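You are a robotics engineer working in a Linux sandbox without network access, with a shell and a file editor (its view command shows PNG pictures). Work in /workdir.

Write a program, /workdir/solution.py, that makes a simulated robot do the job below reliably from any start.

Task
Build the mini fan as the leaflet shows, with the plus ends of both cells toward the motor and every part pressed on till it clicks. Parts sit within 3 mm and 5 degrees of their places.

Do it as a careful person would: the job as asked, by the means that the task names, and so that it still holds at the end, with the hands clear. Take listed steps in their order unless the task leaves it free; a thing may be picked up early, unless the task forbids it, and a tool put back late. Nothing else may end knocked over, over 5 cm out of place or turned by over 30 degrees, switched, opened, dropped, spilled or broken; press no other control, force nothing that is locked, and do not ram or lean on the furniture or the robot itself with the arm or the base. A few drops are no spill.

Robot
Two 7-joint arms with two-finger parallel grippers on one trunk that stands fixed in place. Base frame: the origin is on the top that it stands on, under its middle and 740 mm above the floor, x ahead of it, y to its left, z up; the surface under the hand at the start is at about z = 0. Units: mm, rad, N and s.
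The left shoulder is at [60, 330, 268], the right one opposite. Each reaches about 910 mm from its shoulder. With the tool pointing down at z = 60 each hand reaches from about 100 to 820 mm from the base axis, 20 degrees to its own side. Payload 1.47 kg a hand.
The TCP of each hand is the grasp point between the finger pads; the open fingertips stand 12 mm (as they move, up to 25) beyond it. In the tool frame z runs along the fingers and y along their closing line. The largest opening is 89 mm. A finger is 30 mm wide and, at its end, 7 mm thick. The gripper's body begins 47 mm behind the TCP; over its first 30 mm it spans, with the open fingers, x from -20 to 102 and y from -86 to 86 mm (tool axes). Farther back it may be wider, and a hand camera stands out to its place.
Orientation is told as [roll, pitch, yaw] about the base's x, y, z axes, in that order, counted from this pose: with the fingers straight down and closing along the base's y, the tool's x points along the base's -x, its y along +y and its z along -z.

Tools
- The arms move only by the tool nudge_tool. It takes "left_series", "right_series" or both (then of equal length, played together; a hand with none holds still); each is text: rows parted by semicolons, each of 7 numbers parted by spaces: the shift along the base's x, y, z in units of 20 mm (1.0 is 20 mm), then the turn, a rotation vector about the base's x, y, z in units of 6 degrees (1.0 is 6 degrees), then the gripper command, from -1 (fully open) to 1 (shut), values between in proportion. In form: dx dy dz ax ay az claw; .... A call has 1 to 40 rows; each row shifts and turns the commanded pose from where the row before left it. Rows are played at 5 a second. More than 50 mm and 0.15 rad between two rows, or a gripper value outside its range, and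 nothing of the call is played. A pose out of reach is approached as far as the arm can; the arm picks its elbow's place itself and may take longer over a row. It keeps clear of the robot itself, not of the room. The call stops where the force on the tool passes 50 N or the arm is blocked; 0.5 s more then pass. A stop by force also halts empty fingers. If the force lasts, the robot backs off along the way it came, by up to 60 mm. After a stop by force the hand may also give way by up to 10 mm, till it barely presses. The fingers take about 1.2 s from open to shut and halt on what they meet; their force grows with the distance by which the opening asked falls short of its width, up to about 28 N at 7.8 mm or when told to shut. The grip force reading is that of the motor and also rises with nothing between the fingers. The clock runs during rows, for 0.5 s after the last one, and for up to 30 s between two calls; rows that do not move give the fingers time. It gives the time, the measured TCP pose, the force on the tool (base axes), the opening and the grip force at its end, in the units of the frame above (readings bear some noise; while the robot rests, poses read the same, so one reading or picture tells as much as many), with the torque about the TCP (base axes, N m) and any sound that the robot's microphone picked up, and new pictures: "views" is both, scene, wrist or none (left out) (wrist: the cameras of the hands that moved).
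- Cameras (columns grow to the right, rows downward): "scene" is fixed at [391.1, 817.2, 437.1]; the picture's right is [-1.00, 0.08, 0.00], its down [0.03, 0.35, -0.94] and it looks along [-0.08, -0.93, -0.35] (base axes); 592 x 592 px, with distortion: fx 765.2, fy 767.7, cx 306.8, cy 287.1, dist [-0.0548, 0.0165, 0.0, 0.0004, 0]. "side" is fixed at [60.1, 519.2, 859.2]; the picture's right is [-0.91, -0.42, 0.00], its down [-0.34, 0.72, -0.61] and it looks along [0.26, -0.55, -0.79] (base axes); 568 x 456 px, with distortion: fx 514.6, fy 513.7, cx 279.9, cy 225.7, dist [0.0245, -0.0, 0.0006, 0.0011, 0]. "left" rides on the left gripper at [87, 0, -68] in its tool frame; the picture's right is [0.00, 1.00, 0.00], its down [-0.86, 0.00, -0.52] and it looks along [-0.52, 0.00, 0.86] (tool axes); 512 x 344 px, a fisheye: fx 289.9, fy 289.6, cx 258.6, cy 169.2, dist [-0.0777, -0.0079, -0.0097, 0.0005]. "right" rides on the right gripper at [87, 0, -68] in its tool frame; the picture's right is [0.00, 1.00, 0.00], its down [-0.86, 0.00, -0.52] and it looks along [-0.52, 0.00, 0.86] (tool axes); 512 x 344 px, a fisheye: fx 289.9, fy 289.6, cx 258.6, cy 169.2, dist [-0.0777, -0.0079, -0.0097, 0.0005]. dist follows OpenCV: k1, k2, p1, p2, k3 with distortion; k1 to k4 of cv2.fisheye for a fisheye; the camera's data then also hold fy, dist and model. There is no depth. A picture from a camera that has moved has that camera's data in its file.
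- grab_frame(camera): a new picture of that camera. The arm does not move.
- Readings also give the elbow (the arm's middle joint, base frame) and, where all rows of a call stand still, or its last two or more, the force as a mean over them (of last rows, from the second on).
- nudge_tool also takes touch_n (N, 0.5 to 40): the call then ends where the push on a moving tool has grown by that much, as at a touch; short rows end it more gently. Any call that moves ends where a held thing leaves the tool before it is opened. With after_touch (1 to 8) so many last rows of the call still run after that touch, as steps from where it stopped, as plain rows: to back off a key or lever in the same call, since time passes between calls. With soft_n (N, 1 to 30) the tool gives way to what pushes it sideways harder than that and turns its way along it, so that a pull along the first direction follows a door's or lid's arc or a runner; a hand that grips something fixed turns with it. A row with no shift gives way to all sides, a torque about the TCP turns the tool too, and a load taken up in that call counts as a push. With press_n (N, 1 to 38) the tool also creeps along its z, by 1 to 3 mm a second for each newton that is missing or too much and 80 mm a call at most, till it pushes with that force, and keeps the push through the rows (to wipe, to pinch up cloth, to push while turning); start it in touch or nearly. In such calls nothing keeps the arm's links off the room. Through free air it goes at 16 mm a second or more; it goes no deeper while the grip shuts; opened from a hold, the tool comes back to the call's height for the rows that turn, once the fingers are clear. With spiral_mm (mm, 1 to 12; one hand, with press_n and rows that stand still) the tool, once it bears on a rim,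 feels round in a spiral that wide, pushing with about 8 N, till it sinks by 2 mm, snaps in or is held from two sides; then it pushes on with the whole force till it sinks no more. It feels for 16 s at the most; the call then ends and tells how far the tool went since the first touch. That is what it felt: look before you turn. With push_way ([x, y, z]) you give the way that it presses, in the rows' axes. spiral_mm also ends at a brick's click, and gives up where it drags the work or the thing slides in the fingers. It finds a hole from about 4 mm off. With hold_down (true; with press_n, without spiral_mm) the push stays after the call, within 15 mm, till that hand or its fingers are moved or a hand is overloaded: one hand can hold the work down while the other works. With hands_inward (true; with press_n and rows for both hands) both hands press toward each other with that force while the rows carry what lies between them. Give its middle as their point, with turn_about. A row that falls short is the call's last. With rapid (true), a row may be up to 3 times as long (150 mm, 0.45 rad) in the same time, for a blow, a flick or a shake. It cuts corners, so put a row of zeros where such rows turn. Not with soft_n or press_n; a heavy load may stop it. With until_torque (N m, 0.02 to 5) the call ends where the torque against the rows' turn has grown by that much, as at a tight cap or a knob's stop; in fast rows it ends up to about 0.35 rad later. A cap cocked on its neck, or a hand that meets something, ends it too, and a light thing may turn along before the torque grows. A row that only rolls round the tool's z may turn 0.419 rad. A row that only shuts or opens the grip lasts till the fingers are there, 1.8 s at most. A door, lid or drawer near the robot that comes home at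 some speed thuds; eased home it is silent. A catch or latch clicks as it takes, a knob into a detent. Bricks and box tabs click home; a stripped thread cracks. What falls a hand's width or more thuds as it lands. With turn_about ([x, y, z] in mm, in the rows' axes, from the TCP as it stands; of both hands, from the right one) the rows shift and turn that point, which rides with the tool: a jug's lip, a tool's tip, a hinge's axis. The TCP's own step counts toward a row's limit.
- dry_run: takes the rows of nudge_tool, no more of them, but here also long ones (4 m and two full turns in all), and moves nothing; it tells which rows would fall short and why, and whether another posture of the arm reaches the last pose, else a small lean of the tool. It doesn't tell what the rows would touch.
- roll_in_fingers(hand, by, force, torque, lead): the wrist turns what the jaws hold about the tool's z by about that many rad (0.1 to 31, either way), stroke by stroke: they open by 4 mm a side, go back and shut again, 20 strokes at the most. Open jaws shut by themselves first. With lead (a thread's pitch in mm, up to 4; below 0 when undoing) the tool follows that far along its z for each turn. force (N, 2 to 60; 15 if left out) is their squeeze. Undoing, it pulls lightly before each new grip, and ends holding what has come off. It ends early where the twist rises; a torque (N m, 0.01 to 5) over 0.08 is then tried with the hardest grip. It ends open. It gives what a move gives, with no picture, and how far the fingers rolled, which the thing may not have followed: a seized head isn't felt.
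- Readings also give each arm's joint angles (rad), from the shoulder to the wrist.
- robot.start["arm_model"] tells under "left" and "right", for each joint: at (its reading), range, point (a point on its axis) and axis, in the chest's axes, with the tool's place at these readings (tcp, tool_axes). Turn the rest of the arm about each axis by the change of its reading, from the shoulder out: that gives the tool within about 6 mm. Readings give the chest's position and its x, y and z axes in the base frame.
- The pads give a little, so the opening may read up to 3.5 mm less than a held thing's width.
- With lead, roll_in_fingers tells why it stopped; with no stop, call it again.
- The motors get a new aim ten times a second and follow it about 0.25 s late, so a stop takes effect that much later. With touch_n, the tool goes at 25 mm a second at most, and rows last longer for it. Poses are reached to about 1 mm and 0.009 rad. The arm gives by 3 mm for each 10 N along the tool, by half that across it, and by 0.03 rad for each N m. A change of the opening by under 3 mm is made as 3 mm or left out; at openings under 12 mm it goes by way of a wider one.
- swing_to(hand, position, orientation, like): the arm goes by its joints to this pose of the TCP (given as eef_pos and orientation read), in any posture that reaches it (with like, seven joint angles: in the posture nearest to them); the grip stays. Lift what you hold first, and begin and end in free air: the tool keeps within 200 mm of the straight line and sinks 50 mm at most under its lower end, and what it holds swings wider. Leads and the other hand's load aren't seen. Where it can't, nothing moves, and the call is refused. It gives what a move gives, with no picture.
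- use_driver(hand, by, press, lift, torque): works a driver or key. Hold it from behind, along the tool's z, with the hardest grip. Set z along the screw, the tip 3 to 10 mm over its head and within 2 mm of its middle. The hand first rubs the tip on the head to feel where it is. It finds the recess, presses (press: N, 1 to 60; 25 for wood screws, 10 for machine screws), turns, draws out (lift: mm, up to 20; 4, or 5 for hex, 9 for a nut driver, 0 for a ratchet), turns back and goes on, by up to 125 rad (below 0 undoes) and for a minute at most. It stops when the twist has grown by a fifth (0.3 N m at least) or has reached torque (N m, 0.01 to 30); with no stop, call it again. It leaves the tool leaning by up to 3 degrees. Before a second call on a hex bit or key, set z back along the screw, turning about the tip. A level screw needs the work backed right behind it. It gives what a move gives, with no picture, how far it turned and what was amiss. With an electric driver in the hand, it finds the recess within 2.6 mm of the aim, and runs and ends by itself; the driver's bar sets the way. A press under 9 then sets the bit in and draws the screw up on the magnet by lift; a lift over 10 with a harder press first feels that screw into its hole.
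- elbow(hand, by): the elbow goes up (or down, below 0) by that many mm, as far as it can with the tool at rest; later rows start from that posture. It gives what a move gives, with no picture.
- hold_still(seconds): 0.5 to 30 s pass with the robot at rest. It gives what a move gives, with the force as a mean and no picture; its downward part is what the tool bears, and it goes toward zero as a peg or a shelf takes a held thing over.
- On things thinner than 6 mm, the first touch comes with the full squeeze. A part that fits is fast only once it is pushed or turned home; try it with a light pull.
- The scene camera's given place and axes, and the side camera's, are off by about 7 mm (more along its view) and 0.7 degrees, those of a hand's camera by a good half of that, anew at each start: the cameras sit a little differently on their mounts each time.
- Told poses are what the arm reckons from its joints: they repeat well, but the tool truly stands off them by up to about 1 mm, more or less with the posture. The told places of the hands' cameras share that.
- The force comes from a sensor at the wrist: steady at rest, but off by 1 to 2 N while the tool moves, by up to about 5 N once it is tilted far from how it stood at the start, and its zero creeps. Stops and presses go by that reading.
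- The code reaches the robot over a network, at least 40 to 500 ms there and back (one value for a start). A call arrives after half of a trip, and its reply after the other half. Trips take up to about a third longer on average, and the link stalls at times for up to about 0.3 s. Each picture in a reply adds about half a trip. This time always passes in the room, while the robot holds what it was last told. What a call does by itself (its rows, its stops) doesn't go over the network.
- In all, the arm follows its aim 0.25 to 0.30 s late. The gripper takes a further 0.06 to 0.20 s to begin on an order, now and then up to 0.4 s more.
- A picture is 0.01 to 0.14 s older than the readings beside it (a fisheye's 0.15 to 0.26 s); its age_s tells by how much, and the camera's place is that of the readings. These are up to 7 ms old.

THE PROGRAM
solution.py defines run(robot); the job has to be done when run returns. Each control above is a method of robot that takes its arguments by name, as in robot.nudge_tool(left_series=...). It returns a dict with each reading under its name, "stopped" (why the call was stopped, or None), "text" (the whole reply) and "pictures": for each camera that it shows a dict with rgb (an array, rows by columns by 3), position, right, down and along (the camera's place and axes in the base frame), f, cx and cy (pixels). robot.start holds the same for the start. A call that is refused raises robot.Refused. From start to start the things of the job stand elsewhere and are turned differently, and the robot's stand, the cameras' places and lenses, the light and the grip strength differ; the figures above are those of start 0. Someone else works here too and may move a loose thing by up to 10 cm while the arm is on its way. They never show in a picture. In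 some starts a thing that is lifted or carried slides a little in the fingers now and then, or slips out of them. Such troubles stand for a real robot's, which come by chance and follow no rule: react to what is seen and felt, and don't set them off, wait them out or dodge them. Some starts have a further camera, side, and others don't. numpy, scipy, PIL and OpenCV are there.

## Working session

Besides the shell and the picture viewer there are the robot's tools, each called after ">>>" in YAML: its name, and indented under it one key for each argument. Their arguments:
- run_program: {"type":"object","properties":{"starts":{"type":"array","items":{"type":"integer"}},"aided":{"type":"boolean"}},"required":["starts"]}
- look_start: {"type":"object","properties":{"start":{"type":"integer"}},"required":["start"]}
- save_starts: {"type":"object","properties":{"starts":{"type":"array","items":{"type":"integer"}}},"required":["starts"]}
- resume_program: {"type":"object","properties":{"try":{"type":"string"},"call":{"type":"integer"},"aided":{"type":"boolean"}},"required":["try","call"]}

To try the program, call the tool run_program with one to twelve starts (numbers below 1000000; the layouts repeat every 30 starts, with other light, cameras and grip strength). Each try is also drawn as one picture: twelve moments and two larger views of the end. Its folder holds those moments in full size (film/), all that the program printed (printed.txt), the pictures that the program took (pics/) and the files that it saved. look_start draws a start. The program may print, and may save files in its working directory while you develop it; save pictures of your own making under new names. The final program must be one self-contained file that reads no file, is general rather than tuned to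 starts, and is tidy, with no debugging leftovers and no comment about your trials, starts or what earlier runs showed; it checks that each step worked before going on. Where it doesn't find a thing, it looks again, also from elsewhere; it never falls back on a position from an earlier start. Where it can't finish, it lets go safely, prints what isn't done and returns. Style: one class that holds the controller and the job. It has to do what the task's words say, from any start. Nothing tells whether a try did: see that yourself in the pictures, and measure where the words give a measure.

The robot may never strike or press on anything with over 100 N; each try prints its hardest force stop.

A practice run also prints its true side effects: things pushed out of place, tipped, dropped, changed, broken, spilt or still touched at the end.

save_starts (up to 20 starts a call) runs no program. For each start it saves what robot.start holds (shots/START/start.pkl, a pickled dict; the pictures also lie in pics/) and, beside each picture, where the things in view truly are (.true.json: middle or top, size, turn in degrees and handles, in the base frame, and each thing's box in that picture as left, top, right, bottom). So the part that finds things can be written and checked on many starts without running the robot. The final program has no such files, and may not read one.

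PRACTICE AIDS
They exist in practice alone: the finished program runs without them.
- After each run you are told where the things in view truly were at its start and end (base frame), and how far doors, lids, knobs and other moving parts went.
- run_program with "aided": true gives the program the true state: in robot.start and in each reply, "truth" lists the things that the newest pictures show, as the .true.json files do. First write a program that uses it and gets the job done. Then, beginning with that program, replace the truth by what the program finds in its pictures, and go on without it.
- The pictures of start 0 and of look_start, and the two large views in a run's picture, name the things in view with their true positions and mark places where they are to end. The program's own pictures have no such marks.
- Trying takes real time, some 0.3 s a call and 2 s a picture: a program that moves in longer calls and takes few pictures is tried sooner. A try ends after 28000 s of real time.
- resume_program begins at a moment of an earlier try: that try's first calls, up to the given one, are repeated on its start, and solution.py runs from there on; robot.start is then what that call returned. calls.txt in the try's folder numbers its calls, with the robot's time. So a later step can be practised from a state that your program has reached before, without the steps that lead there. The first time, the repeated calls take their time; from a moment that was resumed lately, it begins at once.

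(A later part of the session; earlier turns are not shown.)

View /workdir/runs/025_start3/film.png

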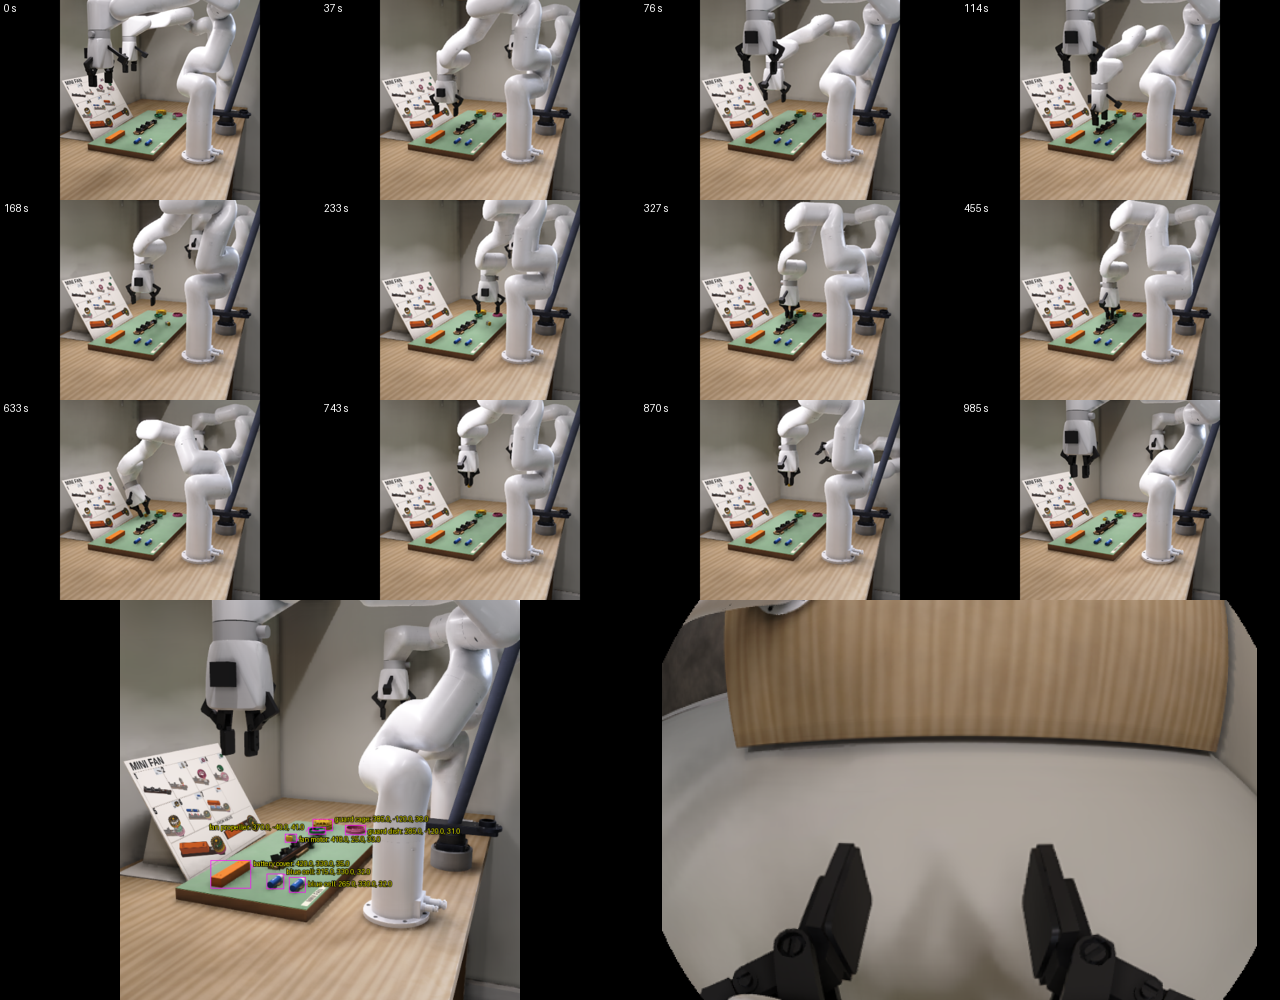

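```bash
cd /workdir; ls; ls dev; wc -l dev/main.py; sed -n 1,330p dev/main.py
```

```text
__pycache__
cal.pkl
corr0.npy
dev
m1.png
m2.png
m3.png
m4.png
m_side.png
pics
runs
shots
show_truth.py
show_truth2.py
solution.py
start0
t.py
t2.py
t3.py
t4.py
t5.py
vc0.pkl
aided1.py
aided2.py
base.py
data.py
dm.py
drop.sh
ed.py
geo.py
kin.py
l2.sh
lg.sh
main.py
main_v1.py
mk.sh
mont.py
p.sh
sm.py
v1.py
vis.py
wrap.py
x_drop.py
x_flip.py
x_lie.py
x_roll.py
x_yaw.py
980 dev/main.py
"""Builds the mini fan: motor, dish, propeller, cage, two cells and the cover go onto the stick.

Poses are 4 x 4 matrices in the base frame, in mm.  A hand's pose has its origin at the TCP, z up the
fingers, y along their closing line and x the way its camera looks.  The stick's pose has its origin
on the board under the middle of the cell holder and x toward the motor.  A part's pose has the
stick's axes once the part is home.
"""
import math
import re
from itertools import product
from types import SimpleNamespace as Record

import cv2
import numpy as np
from scipy.optimize import least_squares
from scipy.spatial.transform import Rotation

UP = np.array([0.0, 0.0, 1.0])


def frame(position=(0, 0, 0), turn=(0, 0, 0)):
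    pose = np.eye(4)
    pose[:3, :3], pose[:3, 3] = Rotation.from_rotvec(turn).as_matrix(), position
    return pose


def spin(angle):
    return frame(turn=angle * UP)


def placed(pose, points):
    return np.asarray(points, float) @ pose[:3, :3].T + pose[:3, 3]


def wrap(angle):
    return (angle + math.pi) % math.tau - math.pi


def heading(pose):
    """How far a pose is turned about the vertical, whatever its lean."""
    return math.atan2(pose[1, 0] - pose[0, 1], pose[0, 0] + pose[1, 1])


def tilt(pose):
    return math.acos(min(pose[2, 2], 1))


def shortest_turn(start, end):
    """The rotation vector that takes one unit vector to another."""
    axis = np.cross(start, end)
    return axis * math.atan2(np.linalg.norm(axis), start @ end) / max(np.linalg.norm(axis), 1e-9)


def rings(*levels, flats=99):
    """Points on level circles, each given as (radius, height), cut off by two flats."""
    angle = np.linspace(0, math.tau, 48, endpoint=False)
    return np.vstack([np.c_[r * np.cos(angle), np.clip(r * np.sin(angle), -flats, flats), np.full(48, z)]
                      for r, z in levels])


def corners(x, y, *heights):
    return np.array([[i * x, j * y, z] for z in heights for i, j in ((1, 1), (-1, 1), (-1, -1), (1, -1))], float)


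def grid(xs, ys, z):
    return np.array([[x, y, z] for x in xs for y in ys], float)


def kind_of_part(name, width, turns=(0, 180), **traits):
    usual = dict(grips=[(turn, width) for turn in turns], asides=[0], rests=[0], free=None, lid=None, falls=[])
    return Record(name=name, width=width, **{**usual, **traits})


def add_fall(part, x, z, origin, second=0, **traits):
    """Notes a way in which a part may lie after a fall, with its x, its z and its origin so.

    It is described like a part of its own.  The hand that takes it over does so at x = second.
    """
    upright = np.eye(4)
    upright[:3] = np.c_[x, np.cross(z, x), z, origin]
    shapes = [(kind, colour, placed(upright, points)) for kind, colour, points in part.shapes]
    usual = dict(vars(part), shapes=shapes, asides=[0], rests=[0], lid=None, falls=[])
    part.falls.append(Record(upright=upright, second=second, **{**usual, **traits}))


# How far a fit may move a part, along and about its own axes.
LEVEL = (3, 3, 0.05, 0.002, 0.002, 0.1)
LOOSE = (10, 10, 10, 0.4, 0.4, 0.4)
SEATED = (1, 1, 2, 0.05, 0.1, 0.1)
HELD_BY_FLATS = (3, 0.5, 3, 0.004, 0.15, 0.004)
HELD_BY_RIM = (3, 2, 3, 0.04, 0.15, 0.15)

# The parts, in the leaflet's order.
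#   shapes: convex pieces of one colour: a solid's outline, a rib or a seam within it, a flat face or hole
#   blob: height, length and breadth of the first shape seen from above
#   lid: points on the closed top of a part whose outline is the same when it is upside down
#   rests: heights of the origin when the part lies level;  free: the axis that it is round about
#   grips: turns of the hand (degrees) with the width between the fingers;  asides: how far off the middle
#   tips, slack: the fingertips' height over the origin, and the part's play, when it is held
#   seat: its place on the stick;  entry: how far above that it first touches
#   guided: below this height it keeps its way by itself;  gentle: the most that it is pushed with till then
#   top, thumb: the height and the opening at which the fingertips press it home
ROUND = dict(turns=range(0, 360, 15), slack=HELD_BY_RIM)
CELL = dict(shapes=[("solid", "blue", rings((7, -25), (7, 14))[:, ::-1]),
                    ("solid", "grey", rings((7, 14), (7, 23.8))[:, ::-1]),
                    ("seam", "blue", rings((7, 14))[np.arange(7, -8, -1), ::-1])],
            blob=(7, 42, 15), rests=[7], free=0, width=14, tips=-3.5, slack=HELD_BY_FLATS,
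            grips=[(0, 14), (180, 14), (90, 50), (270, 50)], asides=range(-12, 13, 2),
            entry=14, guided=7.5, gentle=3.5, top=7, thumb=0)
PARTS = MOTOR, DISH, PROPELLER, CAGE, _, _, COVER = [
    kind_of_part("motor", seat=(115.5, -8, 3),
                 shapes=[("face", "grey", rings((10, 24), flats=7.2)),
                         ("solid", "warm", rings((9.9, 0), (9.9, 3), flats=7.7))],
                 blob=(24, 20, 15), width=15, tips=17, slack=HELD_BY_FLATS,
                 entry=13, guided=5, gentle=11, top=24.6, thumb=8),
    kind_of_part("dish", seat=(115.5, -8, 16),
                 shapes=[("solid", "pink", rings((29, 0), (29, 7.4), (25.7, 11.6))),
                         ("hole", "pink", corners(9.8, 7.75, 2.8)),
                         ("rib", "pink", corners(1.25, 4.5, 0, 2.8) + [0, 17, 0]),
                         ("rib", "pink", corners(1.25, 4.5, 0, 2.8) - [0, 17, 0])],
                 blob=(6, 60, 58), width=58, tips=2.5, **ROUND,
                 entry=12, guided=5, gentle=7, top=11.6, thumb=48),
    kind_of_part("propeller", seat=(115.5, -8, 30),
                 shapes=[("solid", "teal", rings((22.9, 0.8), (22.9, 7)))], lid=grid(range(-2, 3), range(-2, 3), 10),
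                 blob=(12, 47, 45), rests=[0, 10], free=2, width=46, tips=1.8, **ROUND,
                 entry=7, guided=3.3, gentle=7, top=11, thumb=0),
    kind_of_part("cage", seat=(115.5, -8, 24),
                 shapes=[("solid", "warm", rings((29.7, 0), (29.7, 6), (29.6, 16), (20.6, 21.8)))],
                 blob=(10, 64, 60), free=2, width=59, tips=2.5, **ROUND,
                 entry=5, guided=2.8, gentle=7, top=22, thumb=0),
    kind_of_part("first cell", seat=(28, 0, 19.3), **CELL),
    kind_of_part("second cell", seat=(-28, 0, 19.3), **CELL),
    kind_of_part("cover", seat=(0, 0, 9.9),
                 shapes=[("solid", "warm", corners(59.3, 13.05, 0, 18.8))],
                 lid=grid(range(-56, 57, 4), (-10, 0, 10), 18.8),
                 blob=(10, 122, 31), width=26, tips=6.2, slack=HELD_BY_FLATS, asides=range(-45, 46, 15),
                 entry=16, guided=3.3, gentle=6, top=19.6, thumb=0),
]
add_fall(MOTOR, (0, 1, 0), (1, 0, 0), (4, 0, 9), width=18, grips=[(0, 18)], tips=3,
         shapes=[("face", "grey", corners(9.5, 7.2, 16.5) + [18.5, 0, 0]),
                 ("solid", "warm", rings((9, 4), (9, 9), flats=8)[:, ::-1] + [0, 0, 9])])
for round_part in DISH, PROPELLER, CAGE:
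    add_fall(round_part, (0, -1, 0), (0, 0, -1), (0, 0, round_part.top))
add_fall(COVER, (1, 0, 0), (0, 0, -1), (0, 0, 18.8), second=-42)
add_fall(COVER, (-1, 0, 0), (0, 1, 0), (0, -9.4, 13.05), second=-42, width=19, grips=[(0, 19), (180, 19)])
SIGNS = np.array([[x, 0, 11.5] for x in (38.2, 17.87, -17.87, -38.2)])  # + and - in the cell holder
STICK = Record(middle=34, length=225, breadth=42, height=26, head=46)  # with its cradle; head: the finished guard
BOARD_THICKNESS = 25
FULL_OPENING = 88.7
OVERVIEWS = [(270, 60, 0), (270, 220, 0), (300, -80, 0), (420, 60, 0), (330, 60, math.pi)]  # x, y to the side, turn
MAP = np.stack(np.meshgrid(np.arange(20., 580), np.arange(-520., 520), indexing="ij"), -1)  # 1 mm a cell


class FanBuilder:
    def __init__(self, robot):
        self.robot = robot
        self.reading = robot.start
        self.arms = [Record(name=name, side=side, shoulder=np.array([60.0, 330 * side]), claw=-1, parked=False,
                            mount=np.zeros(6), floor=BOARD_THICKNESS, stick=None)
                     for name, side in (("left", 1), ("right", -1))]
        self.sounds = []
        self.done = []
        self.held = None
        self.attempt = 0
        self.board = np.zeros(MAP.shape[:2], np.uint8)
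        self.bumps = np.zeros(MAP.shape[:2])
        self.wide_view = None
        self.near_views = []

    # ------------------------------------------------------------------ moving

    def read(self, name):
        return np.array(self.reading[f"{self.arm.name}_{name}"], float)

    @property
    def pose(self):
        return frame(self.read("eef_pos"), Rotation.from_euler("xyz", self.read("orientation")).as_rotvec())

    def call(self, control, **arguments):
        """Works a control, and keeps the readings and the sounds of its reply."""
        reply = getattr(self.robot, control)(**arguments)
        if "left_eef_pos" in reply:
            self.reading = reply
        for line in reply["text"].splitlines():
            if line.startswith("heard"):
                self.sounds += re.findall("snap|pop", line)
        return reply

    def clicked(self):
        return self.sounds.count("snap") > self.sounds.count("pop")

    @staticmethod
    def fingertip(opening):
        """How far the fingertips stand beyond the TCP."""
        return math.sqrt(55 ** 2 - (opening / 2 - 8.9) ** 2) - 30

    def bearing(self, point):
        """The way from the shoulder to a point, counted toward the other arm."""
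        x, y = point[:2] - self.arm.shoulder
        return math.atan2(-self.arm.side * y, x)

    def wrist(self, pose):
        """The last joint's angle at this pose, with the elbow straight up."""
        return wrap(self.bearing(pose[:3, 3]) - math.pi + self.arm.side * heading(pose))

    def rows(self, start, end, step=30, turn_step=0.13):
        """Rows for a straight way between two poses, turning the way round that the wrist allows."""
        turn = wrap(heading(end) - heading(start))
        if abs(turn) > 0.3:
            drift = self.bearing(end[:3, 3]) - self.bearing(start[:3, 3])
            wrist = self.read("joint angles")[6] + drift + self.arm.side * turn
            if abs(wrist) > math.pi:
                turn -= self.arm.side * math.copysign(math.tau, wrist)
        lean, last = (Rotation.from_matrix((spin(-heading(p)) @ p)[:3, :3]).as_rotvec() for p in (start, end))
        shift = end[:3, 3] - start[:3, 3]
        count = 1 + int(max(np.linalg.norm(shift) / step, (abs(turn) + np.linalg.norm(last - lean)) / turn_step))
        t = np.linspace(0, 1, count + 1)[:, None]
        way = Rotation.from_rotvec((heading(start) + t * turn) * UP) * Rotation.from_rotvec(lean + t * (last - lean))
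        return [np.r_[shift / count, turn] for turn in (way[1:] * way[:-1].inv()).as_rotvec()]

    def series(self, rows):
        units = np.array([20] * 3 + [math.radians(6)] * 3)
        text = ";".join(" ".join(f"{value:.5f}" for value in (*(row / units), self.arm.claw)) for row in rows)
        return {f"{self.arm.name}_series": text}

    def play(self, rows, **options):
        """Plays rows; False if they were stopped."""
        for first in range(0, len(rows), 40):
            if self.call("nudge_tool", **self.series(rows[first:first + 40]), **options)["stopped"]:
                return False
        return True

    def shift(self, by):
        return self.play([np.r_[by, 0, 0, 0]])

    def move(self, target, step=30, **options):
        """Goes straight to a pose and comes to rest; False if a touch or the loss of the load cut it short."""
        for _ in range(2):
            if self.play(self.rows(self.pose, target, step) + [np.zeros(6)] * 2, **options):
                return True
            if options or self.held:
                return False
        raise RuntimeError(f"the {self.arm.name} arm is blocked")

    def land(self, target):
        """Eases the hand to a pose and takes out what error is left; False if a touch stopped it well short."""
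        unhindered = self.move(target, step=10, touch_n=6)
        for _ in range(2 * unhindered):
            error = target[:3, 3] - self.pose[:3, 3]
            if np.abs(error).max() < 0.5 or np.linalg.norm(error) > 4:
                break
            self.shift(error)
        return np.linalg.norm(target[:3, 3] - self.pose[:3, 3]) < 3.5

    def rise(self, height, step=20):
        """Goes straight up until the TCP is at least this far over the board."""
        lack = self.arm.floor + height - self.pose[2, 3]
        return lack < 1 or self.move(frame(lack * UP) @ self.pose, step)

    def grip(self, opening):
        self.arm.claw = max(1 - 2 * opening / FULL_OPENING, -1)
        self.shift(np.zeros(3))

    def in_reach(self, *poses):
        rows = [row for start, end in zip((self.pose, *poses), poses) for row in self.rows(start, end, 60, 0.6)]
        return "fall short" not in self.call("dry_run", **self.series(rows))["text"]

    def swing(self, target):
        """Takes the hand to a pose high over the board, with the elbow up."""
        self.rise(135)
        position, orientation = target[:3, 3], Rotation.from_matrix(target[:3, :3]).as_euler("xyz")
        stretch = np.linalg.norm(position[:2] - self.arm.shoulder)
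        like = [self.bearing(position), (stretch - 450) / 280, 0, 2.3, 0, 1.1, self.wrist(target)]
        try:
            self.call("swing_to", hand=self.arm.name, position=position.tolist(), orientation=orientation.tolist(),
                      like=like)
        except self.robot.Refused:
            self.move(target)

    def stand(self, xy, height, yaw):
        """An upright pose over a place, kept clear of the arm's own column."""
        out = np.asarray(xy[:2], float) - self.arm.shoulder
        out *= max(1, 235 / np.linalg.norm(out))
        return frame([*(self.arm.shoulder + out), self.arm.floor + height], yaw * UP)

    def park(self):
        """Goes up, clear of the leaflet, and out to the side."""
        if self.arm.parked:
            return
        self.rise(110)
        high = self.pose
        high[0, 3], high[2, 3] = min(high[0, 3], 400), max(high[2, 3], 345)
        self.move(high, step=45)
        self.swing(frame([280, 520 * self.arm.side, 340], self.arm.side * math.pi / 2 * UP))
        self.arm.parked = True

    def use(self, arm):
        if arm is not self.arm:
            self.park()
        self.arm = arm
        if arm.parked:
            arm.parked = False
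            self.overview()

    # ------------------------------------------------------------------ seeing

    def look(self):
        self.call("hold_still", seconds=0.5)
        return self.view_of(self.call("grab_frame", camera=self.arm.name)["pictures"][self.arm.name])

    def view_of(self, picture):
        """A picture with its camera and its colours, which are balanced on the green of the board."""
        rgb = picture["rgb"].astype(np.float32)
        soft = cv2.GaussianBlur(rgb, (0, 0), 0.8) + 8
        red, blue = np.log(soft[..., 0] / soft[..., 1]), np.log(soft[..., 2] / soft[..., 1])
        green = (red < -0.2) & (blue < -0.15) & (soft[..., 1] > 60)
        light = soft.max(2) / 165
        if green.mean() > 0.02:
            red -= np.median(red[green]) + 0.45
            blue -= np.median(blue[green]) + 0.52
            light *= 165 / np.median(soft[..., 1][green])
        tint, hue = np.hypot(red, blue), np.degrees(np.arctan2(blue, red))

        def sector(low, high, least):
            return (hue > low) & (hue < high) & (tint > least)

        def strong(image, share):
            return image > share * cv2.dilate(image, np.ones((15, 15)))
```

```bash
cd /workdir; sed -n 330,660p dev/main.py
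```

```text
        masks = dict(board=sector(-143, -120, 0.25), teal=sector(-180, -144, 0.3), pink=sector(5, 50, 0.25),
                     warm=sector(-100, -25, 0.45) & (light > 0.28),
                     blue=sector(95, 170, 0.25) & strong(soft[..., 2] - soft[..., 0], 0.25),
                     grey=strong(light * (tint < 0.17), 0.56) & (light > 0.42))
        told = np.eye(4)
        told[:3] = np.c_[picture["right"], picture["down"], picture["along"], picture["position"]]
        return Record(rgb=rgb, masks={name: mask.astype(np.float32) for name, mask in masks.items()},
                      told=told, arm=self.arm, hand=self.pose, dist=picture["dist"],
                      f=np.array([picture["f"], picture["fy"]]), centre=np.array([picture["cx"], picture["cy"]]))

    @staticmethod
    def camera(view):
        return view.told @ frame(view.arm.mount[:3], view.arm.mount[3:])

    def project(self, view, points):
        seen = placed(np.linalg.inv(self.camera(view)), points)
        radius = np.maximum(np.hypot(seen[..., 0], seen[..., 1]), 1e-9)
        angle = np.arctan2(radius, seen[..., 2])
        bent = np.where(angle < 1.05, angle * np.polyval([*view.dist[::-1], 1], angle ** 2), 9)
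        return view.centre + view.f * seen[..., :2] * (bent / radius)[..., None]

    @staticmethod
    def in_view(view, pixels):
        return ((pixels > 5) & (pixels < np.array(view.rgb.shape[1::-1]) - 6)).all(1)

    @staticmethod
    def sample(image, pixels):
        return cv2.remap(image, pixels.astype(np.float32), None, cv2.INTER_LINEAR)

    def plan(self, view, image, height):
        """An image of a view laid out on the map, for things at this height over the board."""
        points = np.dstack([MAP, np.full(MAP.shape[:2], view.arm.floor + height)])
        return self.sample(image, self.project(view, points))

    @staticmethod
    def blobs(mask):
        """Middle, length, breadth and heading of each patch on the map."""
        for contour in cv2.findContours(mask.astype(np.uint8), cv2.RETR_EXTERNAL, cv2.CHAIN_APPROX_SIMPLE)[0]:
            box = cv2.boxPoints(cv2.minAreaRect(contour))[:, ::-1] + MAP[0, 0]
            short, long = sorted((box[1] - box[0], box[2] - box[1]), key=np.linalg.norm)
            yield Record(xy=box.mean(0), length=np.linalg.norm(long) + 1, breadth=np.linalg.norm(short) + 1,
                         yaw=math.atan2(long[1], long[0]))

    @staticmethod
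    def on_map(image, points):
        cell = np.clip(np.rint(np.asarray(points)[..., :2] - MAP[0, 0]), 0, np.array(image.shape) - 1).astype(int)
        return image[cell[..., 0], cell[..., 1]]

    def bare(self, views):
        """The places on the map where the board is bare, by the first view that shows them."""
        seen = np.zeros(MAP.shape[:2])
        for view in views:
            seen = np.where(seen > 0.99, seen, self.plan(view, 1 + view.masks["board"], 0))
        return cv2.morphologyEx(cv2.medianBlur((seen > 1.5).astype(np.uint8), 3), cv2.MORPH_OPEN, np.ones((7, 7)))

    def free_spot(self, views, near, radius):
        room = cv2.distanceTransform(self.bare(views), cv2.DIST_L2, 3)
        cost = np.linalg.norm(MAP - near[:2], axis=2) + 50 * np.maximum(radius - room, 0)
        cost += 5 * np.maximum(np.abs(np.linalg.norm(MAP - self.arm.shoulder, axis=2) - 420) - 170, 0)
        return MAP[np.unravel_index(cost.argmin(), cost.shape)]

    def overview(self, number=0):
        x, y, yaw = OVERVIEWS[number]
        self.swing(frame([x, y * self.arm.side, 300], yaw * UP))
        self.grip(FULL_OPENING)
        self.wide_view = self.look()

    # ------------------------------------------------------------------ the stick and the cameras

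    def sight_stick(self, view):
        """The stick's rough pose: the long thing on the board, with its white switch toward the motor."""
        contours = cv2.findContours(self.bare([view]), cv2.RETR_EXTERNAL, cv2.CHAIN_APPROX_SIMPLE)[0]
        if not contours:
            return None
        hull = cv2.convexHull(max(contours, key=cv2.contourArea))
        board = cv2.fillConvexPoly(np.zeros_like(self.board), hull, 1)
        cv2.fillConvexPoly(self.board, cv2.convexHull(cv2.findNonZero(self.board | board)), 1)
        things = cv2.erode(board, np.ones((9, 9))) & (self.plan(view, view.masks["board"], 8) < 0.5)
        white = cv2.blur(self.plan(view, view.masks["grey"] * view.rgb.mean(2), 14), (9, 9))
        for blob in self.blobs(cv2.morphologyEx(things, cv2.MORPH_OPEN, np.ones((5, 5)))):
            if abs(blob.length - STICK.length) < 30 and abs(blob.breadth - STICK.breadth) < 20:
                poses = [frame([*blob.xy, self.arm.floor], yaw * UP) @ frame([-STICK.middle, 0, 0])
                         for yaw in (blob.yaw, blob.yaw + math.pi)]
                switch = [[x, y, 0] for x in range(67, 88, 2) for y in (-4, 0, 4)]
                return max(poses, key=lambda pose: self.on_map(white, placed(pose, switch)).max())
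        return None

    def signs(self, view, reach):
        """The signs of the cell holder that a view shows, as (view, sign, pixel), sought this far round."""
        signs = SIGNS[2 * sum(part.free == 0 for part in self.done):]
        if not len(signs):
            return []
        scale = 3
        half = np.array([reach + 48, reach + 12]) * scale
        cells = np.stack(np.indices(2 * half + 1), -1)

        def pixels(cells):
            points = np.concatenate([(cells - half) / scale, np.full_like(cells[..., :1], SIGNS[0, 2], float)], -1)
            return self.project(view, placed(self.arm.stick, points))

        image = self.sample(view.rgb.mean(2), pixels(cells))
        disc = cv2.getStructuringElement(cv2.MORPH_ELLIPSE, (6 * scale + 1,) * 2)
        spots = cv2.morphologyEx(cv2.GaussianBlur(image, (0, 0), 1), cv2.MORPH_TOPHAT, disc)
        spots = cv2.GaussianBlur(spots, (0, 0), 1.3 * scale) - cv2.GaussianBlur(spots, (0, 0), 3 * scale)
        spots = cv2.dilate(np.sqrt(np.maximum(spots, 0)), np.ones((5, 5)))
        n, matches = reach * scale, []
        for angle in np.radians(np.linspace(-reach, reach, 11) / 4):
            pattern = np.rint(placed(spin(angle), signs)[:, :2] * scale).astype(int) + half
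            score = sum(spots[i - n:i + n + 1, j - n:j + n + 1] for i, j in pattern)
            matches.append((score.max(), pattern + np.unravel_index(score.argmax(), score.shape) - n))
        found = []
        for sign, middle in zip(signs, max(matches, key=lambda match: match[0])[1]):
            for _ in range(4):
                distance = np.linalg.norm(cells - middle, axis=2) / scale
                inner, rim = distance <= 4, (distance > 4) & (distance < 5.2)
                slope = np.dstack([cells - middle, np.ones(image.shape)])
                rest = image - slope @ np.linalg.lstsq(slope[rim], image[rim], rcond=None)[0]
                peak = rest[inner].max()
                weight = np.maximum(rest[inner] - 0.3 * peak, 1e-9)
                middle = weight @ cells[inner] / weight.sum()
            if peak > max(20, 6 * rest[rim].std()):
                found.append((view, sign, pixels(middle)))
        return found

    def adjust(self, signs, stick_play, mount_play):
        """Moves the stick, and the camera on its mount, until the signs lie where they were seen."""
        arm, stick, mount = self.arm, self.arm.stick, self.arm.mount
        play = np.r_[stick_play * np.array([1, 1, 0.01]), mount_play * np.array([1, 1, 1.5, 0.002, 0.002, 0.002])]

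        def errors(change):
            x, y, yaw, *rest = change * play
            arm.stick, arm.mount = stick @ frame([x, y, 0], yaw * UP), mount + rest
            misses = [self.project(view, placed(arm.stick, sign)) - pixel for view, sign, pixel in signs]
            return np.r_[np.ravel(misses) / 0.3, change]

        misses = errors(least_squares(errors, np.zeros(9), loss="soft_l1").x)[:-9] * 0.3
        return np.linalg.norm(misses.reshape(-1, 2), axis=1)

    def feel_board(self, xy):
        """Takes the board's height from a touch with the fingertips."""
        opening, yaw = 30, self.arm.side * math.pi / 2
        self.swing(self.stand(xy, 135, yaw))
        self.grip(opening)
        self.move(self.stand(xy, self.fingertip(opening) + 30, yaw))
        self.move(self.stand(xy, self.fingertip(opening) + 6, yaw), step=4, touch_n=5)
        self.shift(2 * UP)
        idle = self.read("contact_force")
        for _ in range(25):
            self.shift(-1.2 * UP)
            if self.read("contact_force")[2] - idle[2] > 3:
                self.arm.floor = self.pose[2, 3] - self.fingertip(opening)
                self.rise(90)
                self.grip(FULL_OPENING)
                return
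        raise RuntimeError("the board was not felt")

    def calibrate(self):
        """Finds the board's height, the stick and the camera's place on the hand."""
        arm = self.arm
        for number in range(len(OVERVIEWS)):
            if number:
                self.overview(number)
            arm.stick = self.sight_stick(self.wide_view)
            if arm.stick is None:
                continue
            beside = placed(arm.stick, [-40 * arm.side, 70, 0])
            self.feel_board(self.free_spot([self.wide_view], beside, 35))
            arm.stick[2, 3] = arm.floor
            signs = []
            for turn, ahead, height in ((90, 40, 95), (180, 55, 90), (180, 15, 47), (90, 20, 47),
                                        (0, 15, 47), (0, 55, 90)):
                pose = arm.stick @ spin(math.pi / 2 + arm.side * math.radians(turn)) @ frame([ahead, 0, height])
                self.move(pose, step=45)
                signs += self.signs(self.look(), 18 if len(signs) < 7 else 8)
                if signs:
                    stick, arm.mount = arm.stick, np.zeros(6)
                    misses = self.adjust(signs, 20, 4)
            if signs and np.sum(misses < 1) >= 15:
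                self.adjust([sign for sign, miss in zip(signs, misses) if miss < 1.5], 20, 4)
                return
            arm.mount = np.zeros(6)
        raise RuntimeError("the stick was not found")

    def inspect(self, part):
        """Looks at the stick near a part's seat, and follows it where it has shifted in its cradle."""
        self.rise(100)
        self.grip(FULL_OPENING)
        self.move(self.stand(placed(self.arm.stick, [0.55 * part.seat[0], 0, 0]), 105, self.arm.side * math.pi / 2))
        view, before = self.look(), self.arm.stick
        signs = self.signs(view, 3)
        if len(signs) > 1 and self.adjust(signs, 0.6, 0).max() > 1.5:
            self.arm.stick = before
        return view

    # ------------------------------------------------------------------ finding parts

    def outline(self, view, shapes, pose):
        """For each shape: its colour, points on its visible edge, their pixels and their outward directions."""
        local = np.linalg.inv(self.camera(view)) @ pose

        def straight(points):
            seen = placed(local, points)
            return (seen[:, :2] / np.maximum(seen[:, 2:], 1) * view.f).astype(np.float32)

        whole = cv2.convexHull(straight(np.vstack([points for _, _, points in shapes])))
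        for kind, colour, points in shapes:
            if kind in ("face", "hole") and local[:3, 2] @ local[:3, 3] > 0:
                continue
            hull = cv2.convexHull(straight(points), returnPoints=False)[:, 0]
            loop = points if kind == "seam" else points[np.r_[hull, hull[0]]]
            run = np.r_[0, np.cumsum(np.linalg.norm(np.diff(straight(loop), axis=0), axis=1))]
            at = np.linspace(0, run[-1], int(np.clip(run[-1] / 3, 24, 120)), endpoint=False)
            edge, onward = (np.stack([np.interp(s, run, values) for values in loop.T], 1) for s in (at, at + 0.1))
            pixels = self.project(view, placed(pose, edge))
            along = self.project(view, placed(pose, onward)) - pixels
            outward = along[:, ::-1] * [1, -1] / np.maximum(np.linalg.norm(along, axis=1), 1e-9)[:, None]
            keep = self.in_view(view, pixels)
            if kind == "solid":
                keep &= [cv2.pointPolygonTest(whole, point, True) < 0.7 for point in straight(edge).tolist()]
            if keep.any():
                yield (kind, colour), edge[keep], pixels[keep], outward[keep] * (-1 if kind == "hole" else 1)

    def edges(self, view, colour, pixels, outward, reach):
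        """How many pixels outward of each point its colour ends, and whether it does so clearly."""
        steps = np.arange(-reach - 3, reach + 3.1, 0.5)
        lines = pixels[:, None] + outward[:, None] * steps[:, None]
        inside, n = self.sample(view.masks[colour], lines), len(steps) - 12
        drop = sum(inside[:, 6 - k:6 - k + n] - inside[:, 6 + k:6 + k + n] for k in (1, 2, 3, 4)) / 4
        best, each = np.argmax(drop - 0.25 * np.abs(steps[6:-6]) / reach, axis=1), np.arange(len(pixels))
        across = self.sample(view.rgb, lines)[each[:, None], best[:, None] + np.arange(1, 12)]
        own = across[:, :4].mean(1) + 1
        change = own - across[:, -2:].mean(1)
        change -= 0.93 * own * ((change * own).sum(1) / (own * own).sum(1))[:, None]  # shading is no edge
        slope = np.maximum(np.einsum("nkc,nc->nk", -np.diff(across, axis=1), change), 0) ** 2 + 1e-6
        return steps[best + 6] + slope @ np.arange(-2.25, 2.3, 0.5) / slope.sum(1), drop[each, best] > 0.5

    def fit(self, part, views, start, spread, reaches=(7, 5, 3, 3)):
        """The pose near a start at which a part's outline lies on the edges, and the share of it that does."""
        spread, change = np.array(spread, float), np.zeros(6)
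        if part.free is not None:
            spread[3 + part.free] = 0.001
        prior, probes = np.diag(spread ** -2), np.array([0.1] * 3 + [0.002] * 3)

        def moved(by):
            return start @ frame(by[:3], by[3:])

        for reach in reaches:
            found, nearby = [], [moved(change + probe) for probe in np.diag(probes)]
            for view in views:
                for (kind, colour), edge, pixels, outward in self.outline(view, part.shapes, moved(change)):
                    shifts = self.project(view, np.stack([placed(pose, edge) for pose in nearby])) - pixels
                    found.append(((shifts * outward).sum(2).T / probes, np.full(len(edge), kind + colour),
                                  *self.edges(view, colour, pixels, outward, reach)))
            if not found:
                return start, 0
            slopes, shape, offset, clear = map(np.concatenate, zip(*found))
            miss = offset
            for _ in range(6):
                weighted = slopes.T * (clear * 4 / (reach ** 2 + 25 * miss ** 2))
                step = np.linalg.solve(weighted @ slopes + prior, weighted @ offset - prior @ change)
                miss = offset - slopes @ step
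            change += step
        good = clear & (np.abs(miss) < 1.4)
        names = {kind + colour for kind, colour, _ in part.shapes}
        return moved(change), sum(good[shape == name].mean() for name in set(shape)) / len(names)

    def seat(self, part):
        return self.arm.stick @ frame(part.seat)

    def surface(self, xy):
        """The height of the board, or of the table beside it."""
        return self.arm.floor - BOARD_THICKNESS * (self.on_map(self.board, xy) == 0)

    def far_edge(self):
        return MAP[self.board > 0][:, 0].max()

    def sight(self, part, view):
        """Patches in a view that may be the part, the likeliest first."""
        height, length, breadth = part.blob
        height += self.surface(MAP) - self.arm.floor
        colour = part.shapes[0][1]
        mask = self.plan(view, view.masks[colour], height) > 0.5
        mask &= MAP[..., 0] < self.far_edge() + 45  # the leaflet's pictures stand behind the board
        if colour == "grey":
            mask &= cv2.dilate(self.plan(view, view.masks["blue"], height), np.ones((25, 25))) < 0.5
        taken = [self.seat(other)[:2, 3] for other in self.done if other.shapes is part.shapes]
        for bay in taken:
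            mask &= np.abs((MAP - bay) @ self.arm.stick[:2, :2] / [29, 11]).max(2) > 1
        blobs = list(self.blobs(cv2.morphologyEx(mask.astype(np.uint8), cv2.MORPH_OPEN, np.ones((2, 2)))))
        for blob in blobs:
            blob.misfit = abs(math.log(blob.length / length)) + abs(math.log(blob.breadth / breadth))
        blobs = [blob for blob in blobs if blob.misfit < 0.95]
        return sorted(blobs, key=lambda blob: blob.misfit + self.over_stick(blob.xy)
                      + 2 * (self.surface(blob.xy) < self.arm.floor))

    def over_stick(self, xy):
        x, y = (xy - self.arm.stick[:2, 3]) @ self.arm.stick[:2, :2]
        return abs(x - STICK.middle) < STICK.length / 2 and abs(y) < STICK.breadth / 2 + 5

    def match(self, part, views, blob):
        """The pose at which a part fits the patch that shows it best, and the share of its outline that fits."""
        floor, ahead = self.surface(blob.xy), heading(self.arm.stick)
        middle = part.shapes[0][2].mean(0) * [1, 1, 0]
        if part.free == 2:
            starts = [spin(ahead)] + [spin(ahead + k * math.pi / 2) @ frame(turn=[0.45, 0, 0]) for k in range(4)]
        else:
            turns = range(0, 360 if abs(middle[0]) > 1 else 180, 180 if blob.length > 2 * blob.breadth else 30)
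            starts = [spin(blob.yaw + math.radians(turn)) @ frame(-middle) for turn in turns]
        base = frame([*blob.xy, floor + part.rests[-1]])
        pose, share = max((self.fit(part, views, base @ start, LOOSE, (20, 14, 10, 7, 5, 3, 3)) for start in starts),
                          key=lambda result: result[1])
        if part.free == 2:
            pose = frame(pose[:3, 3], shortest_turn(UP, pose[:3, 2])) @ spin(ahead)
        elif part.free == 0:
            pose = frame(pose[:3, 3], heading(pose) * UP) @ frame(turn=[0, -math.asin(pose[2, 0]), 0])
        elif abs(middle[0]) < 1 and math.cos(heading(pose) - ahead) < 0:
            pose = pose @ spin(math.pi)
        for rest in part.rests:
            if tilt(pose) < 0.25 and abs(pose[2, 3] - floor - rest) < 4.5:
                level = self.fit(part, views, frame([*pose[:2, 3], floor + rest], heading(pose) * UP), LEVEL)
                if level[1] > share - 0.15:
                    return level
        return pose, share

    def hollow(self, part, view, pose):
        """Whether a view shows the shade of a part's inside where its closed top should be."""
        pixels = self.project(view, placed(pose, part.lid))
        light = self.sample(view.rgb.max(2), pixels[None])[0, self.in_view(view, pixels)]
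        return len(light) > 0 and light.min() < 0.65 * light.max()
```

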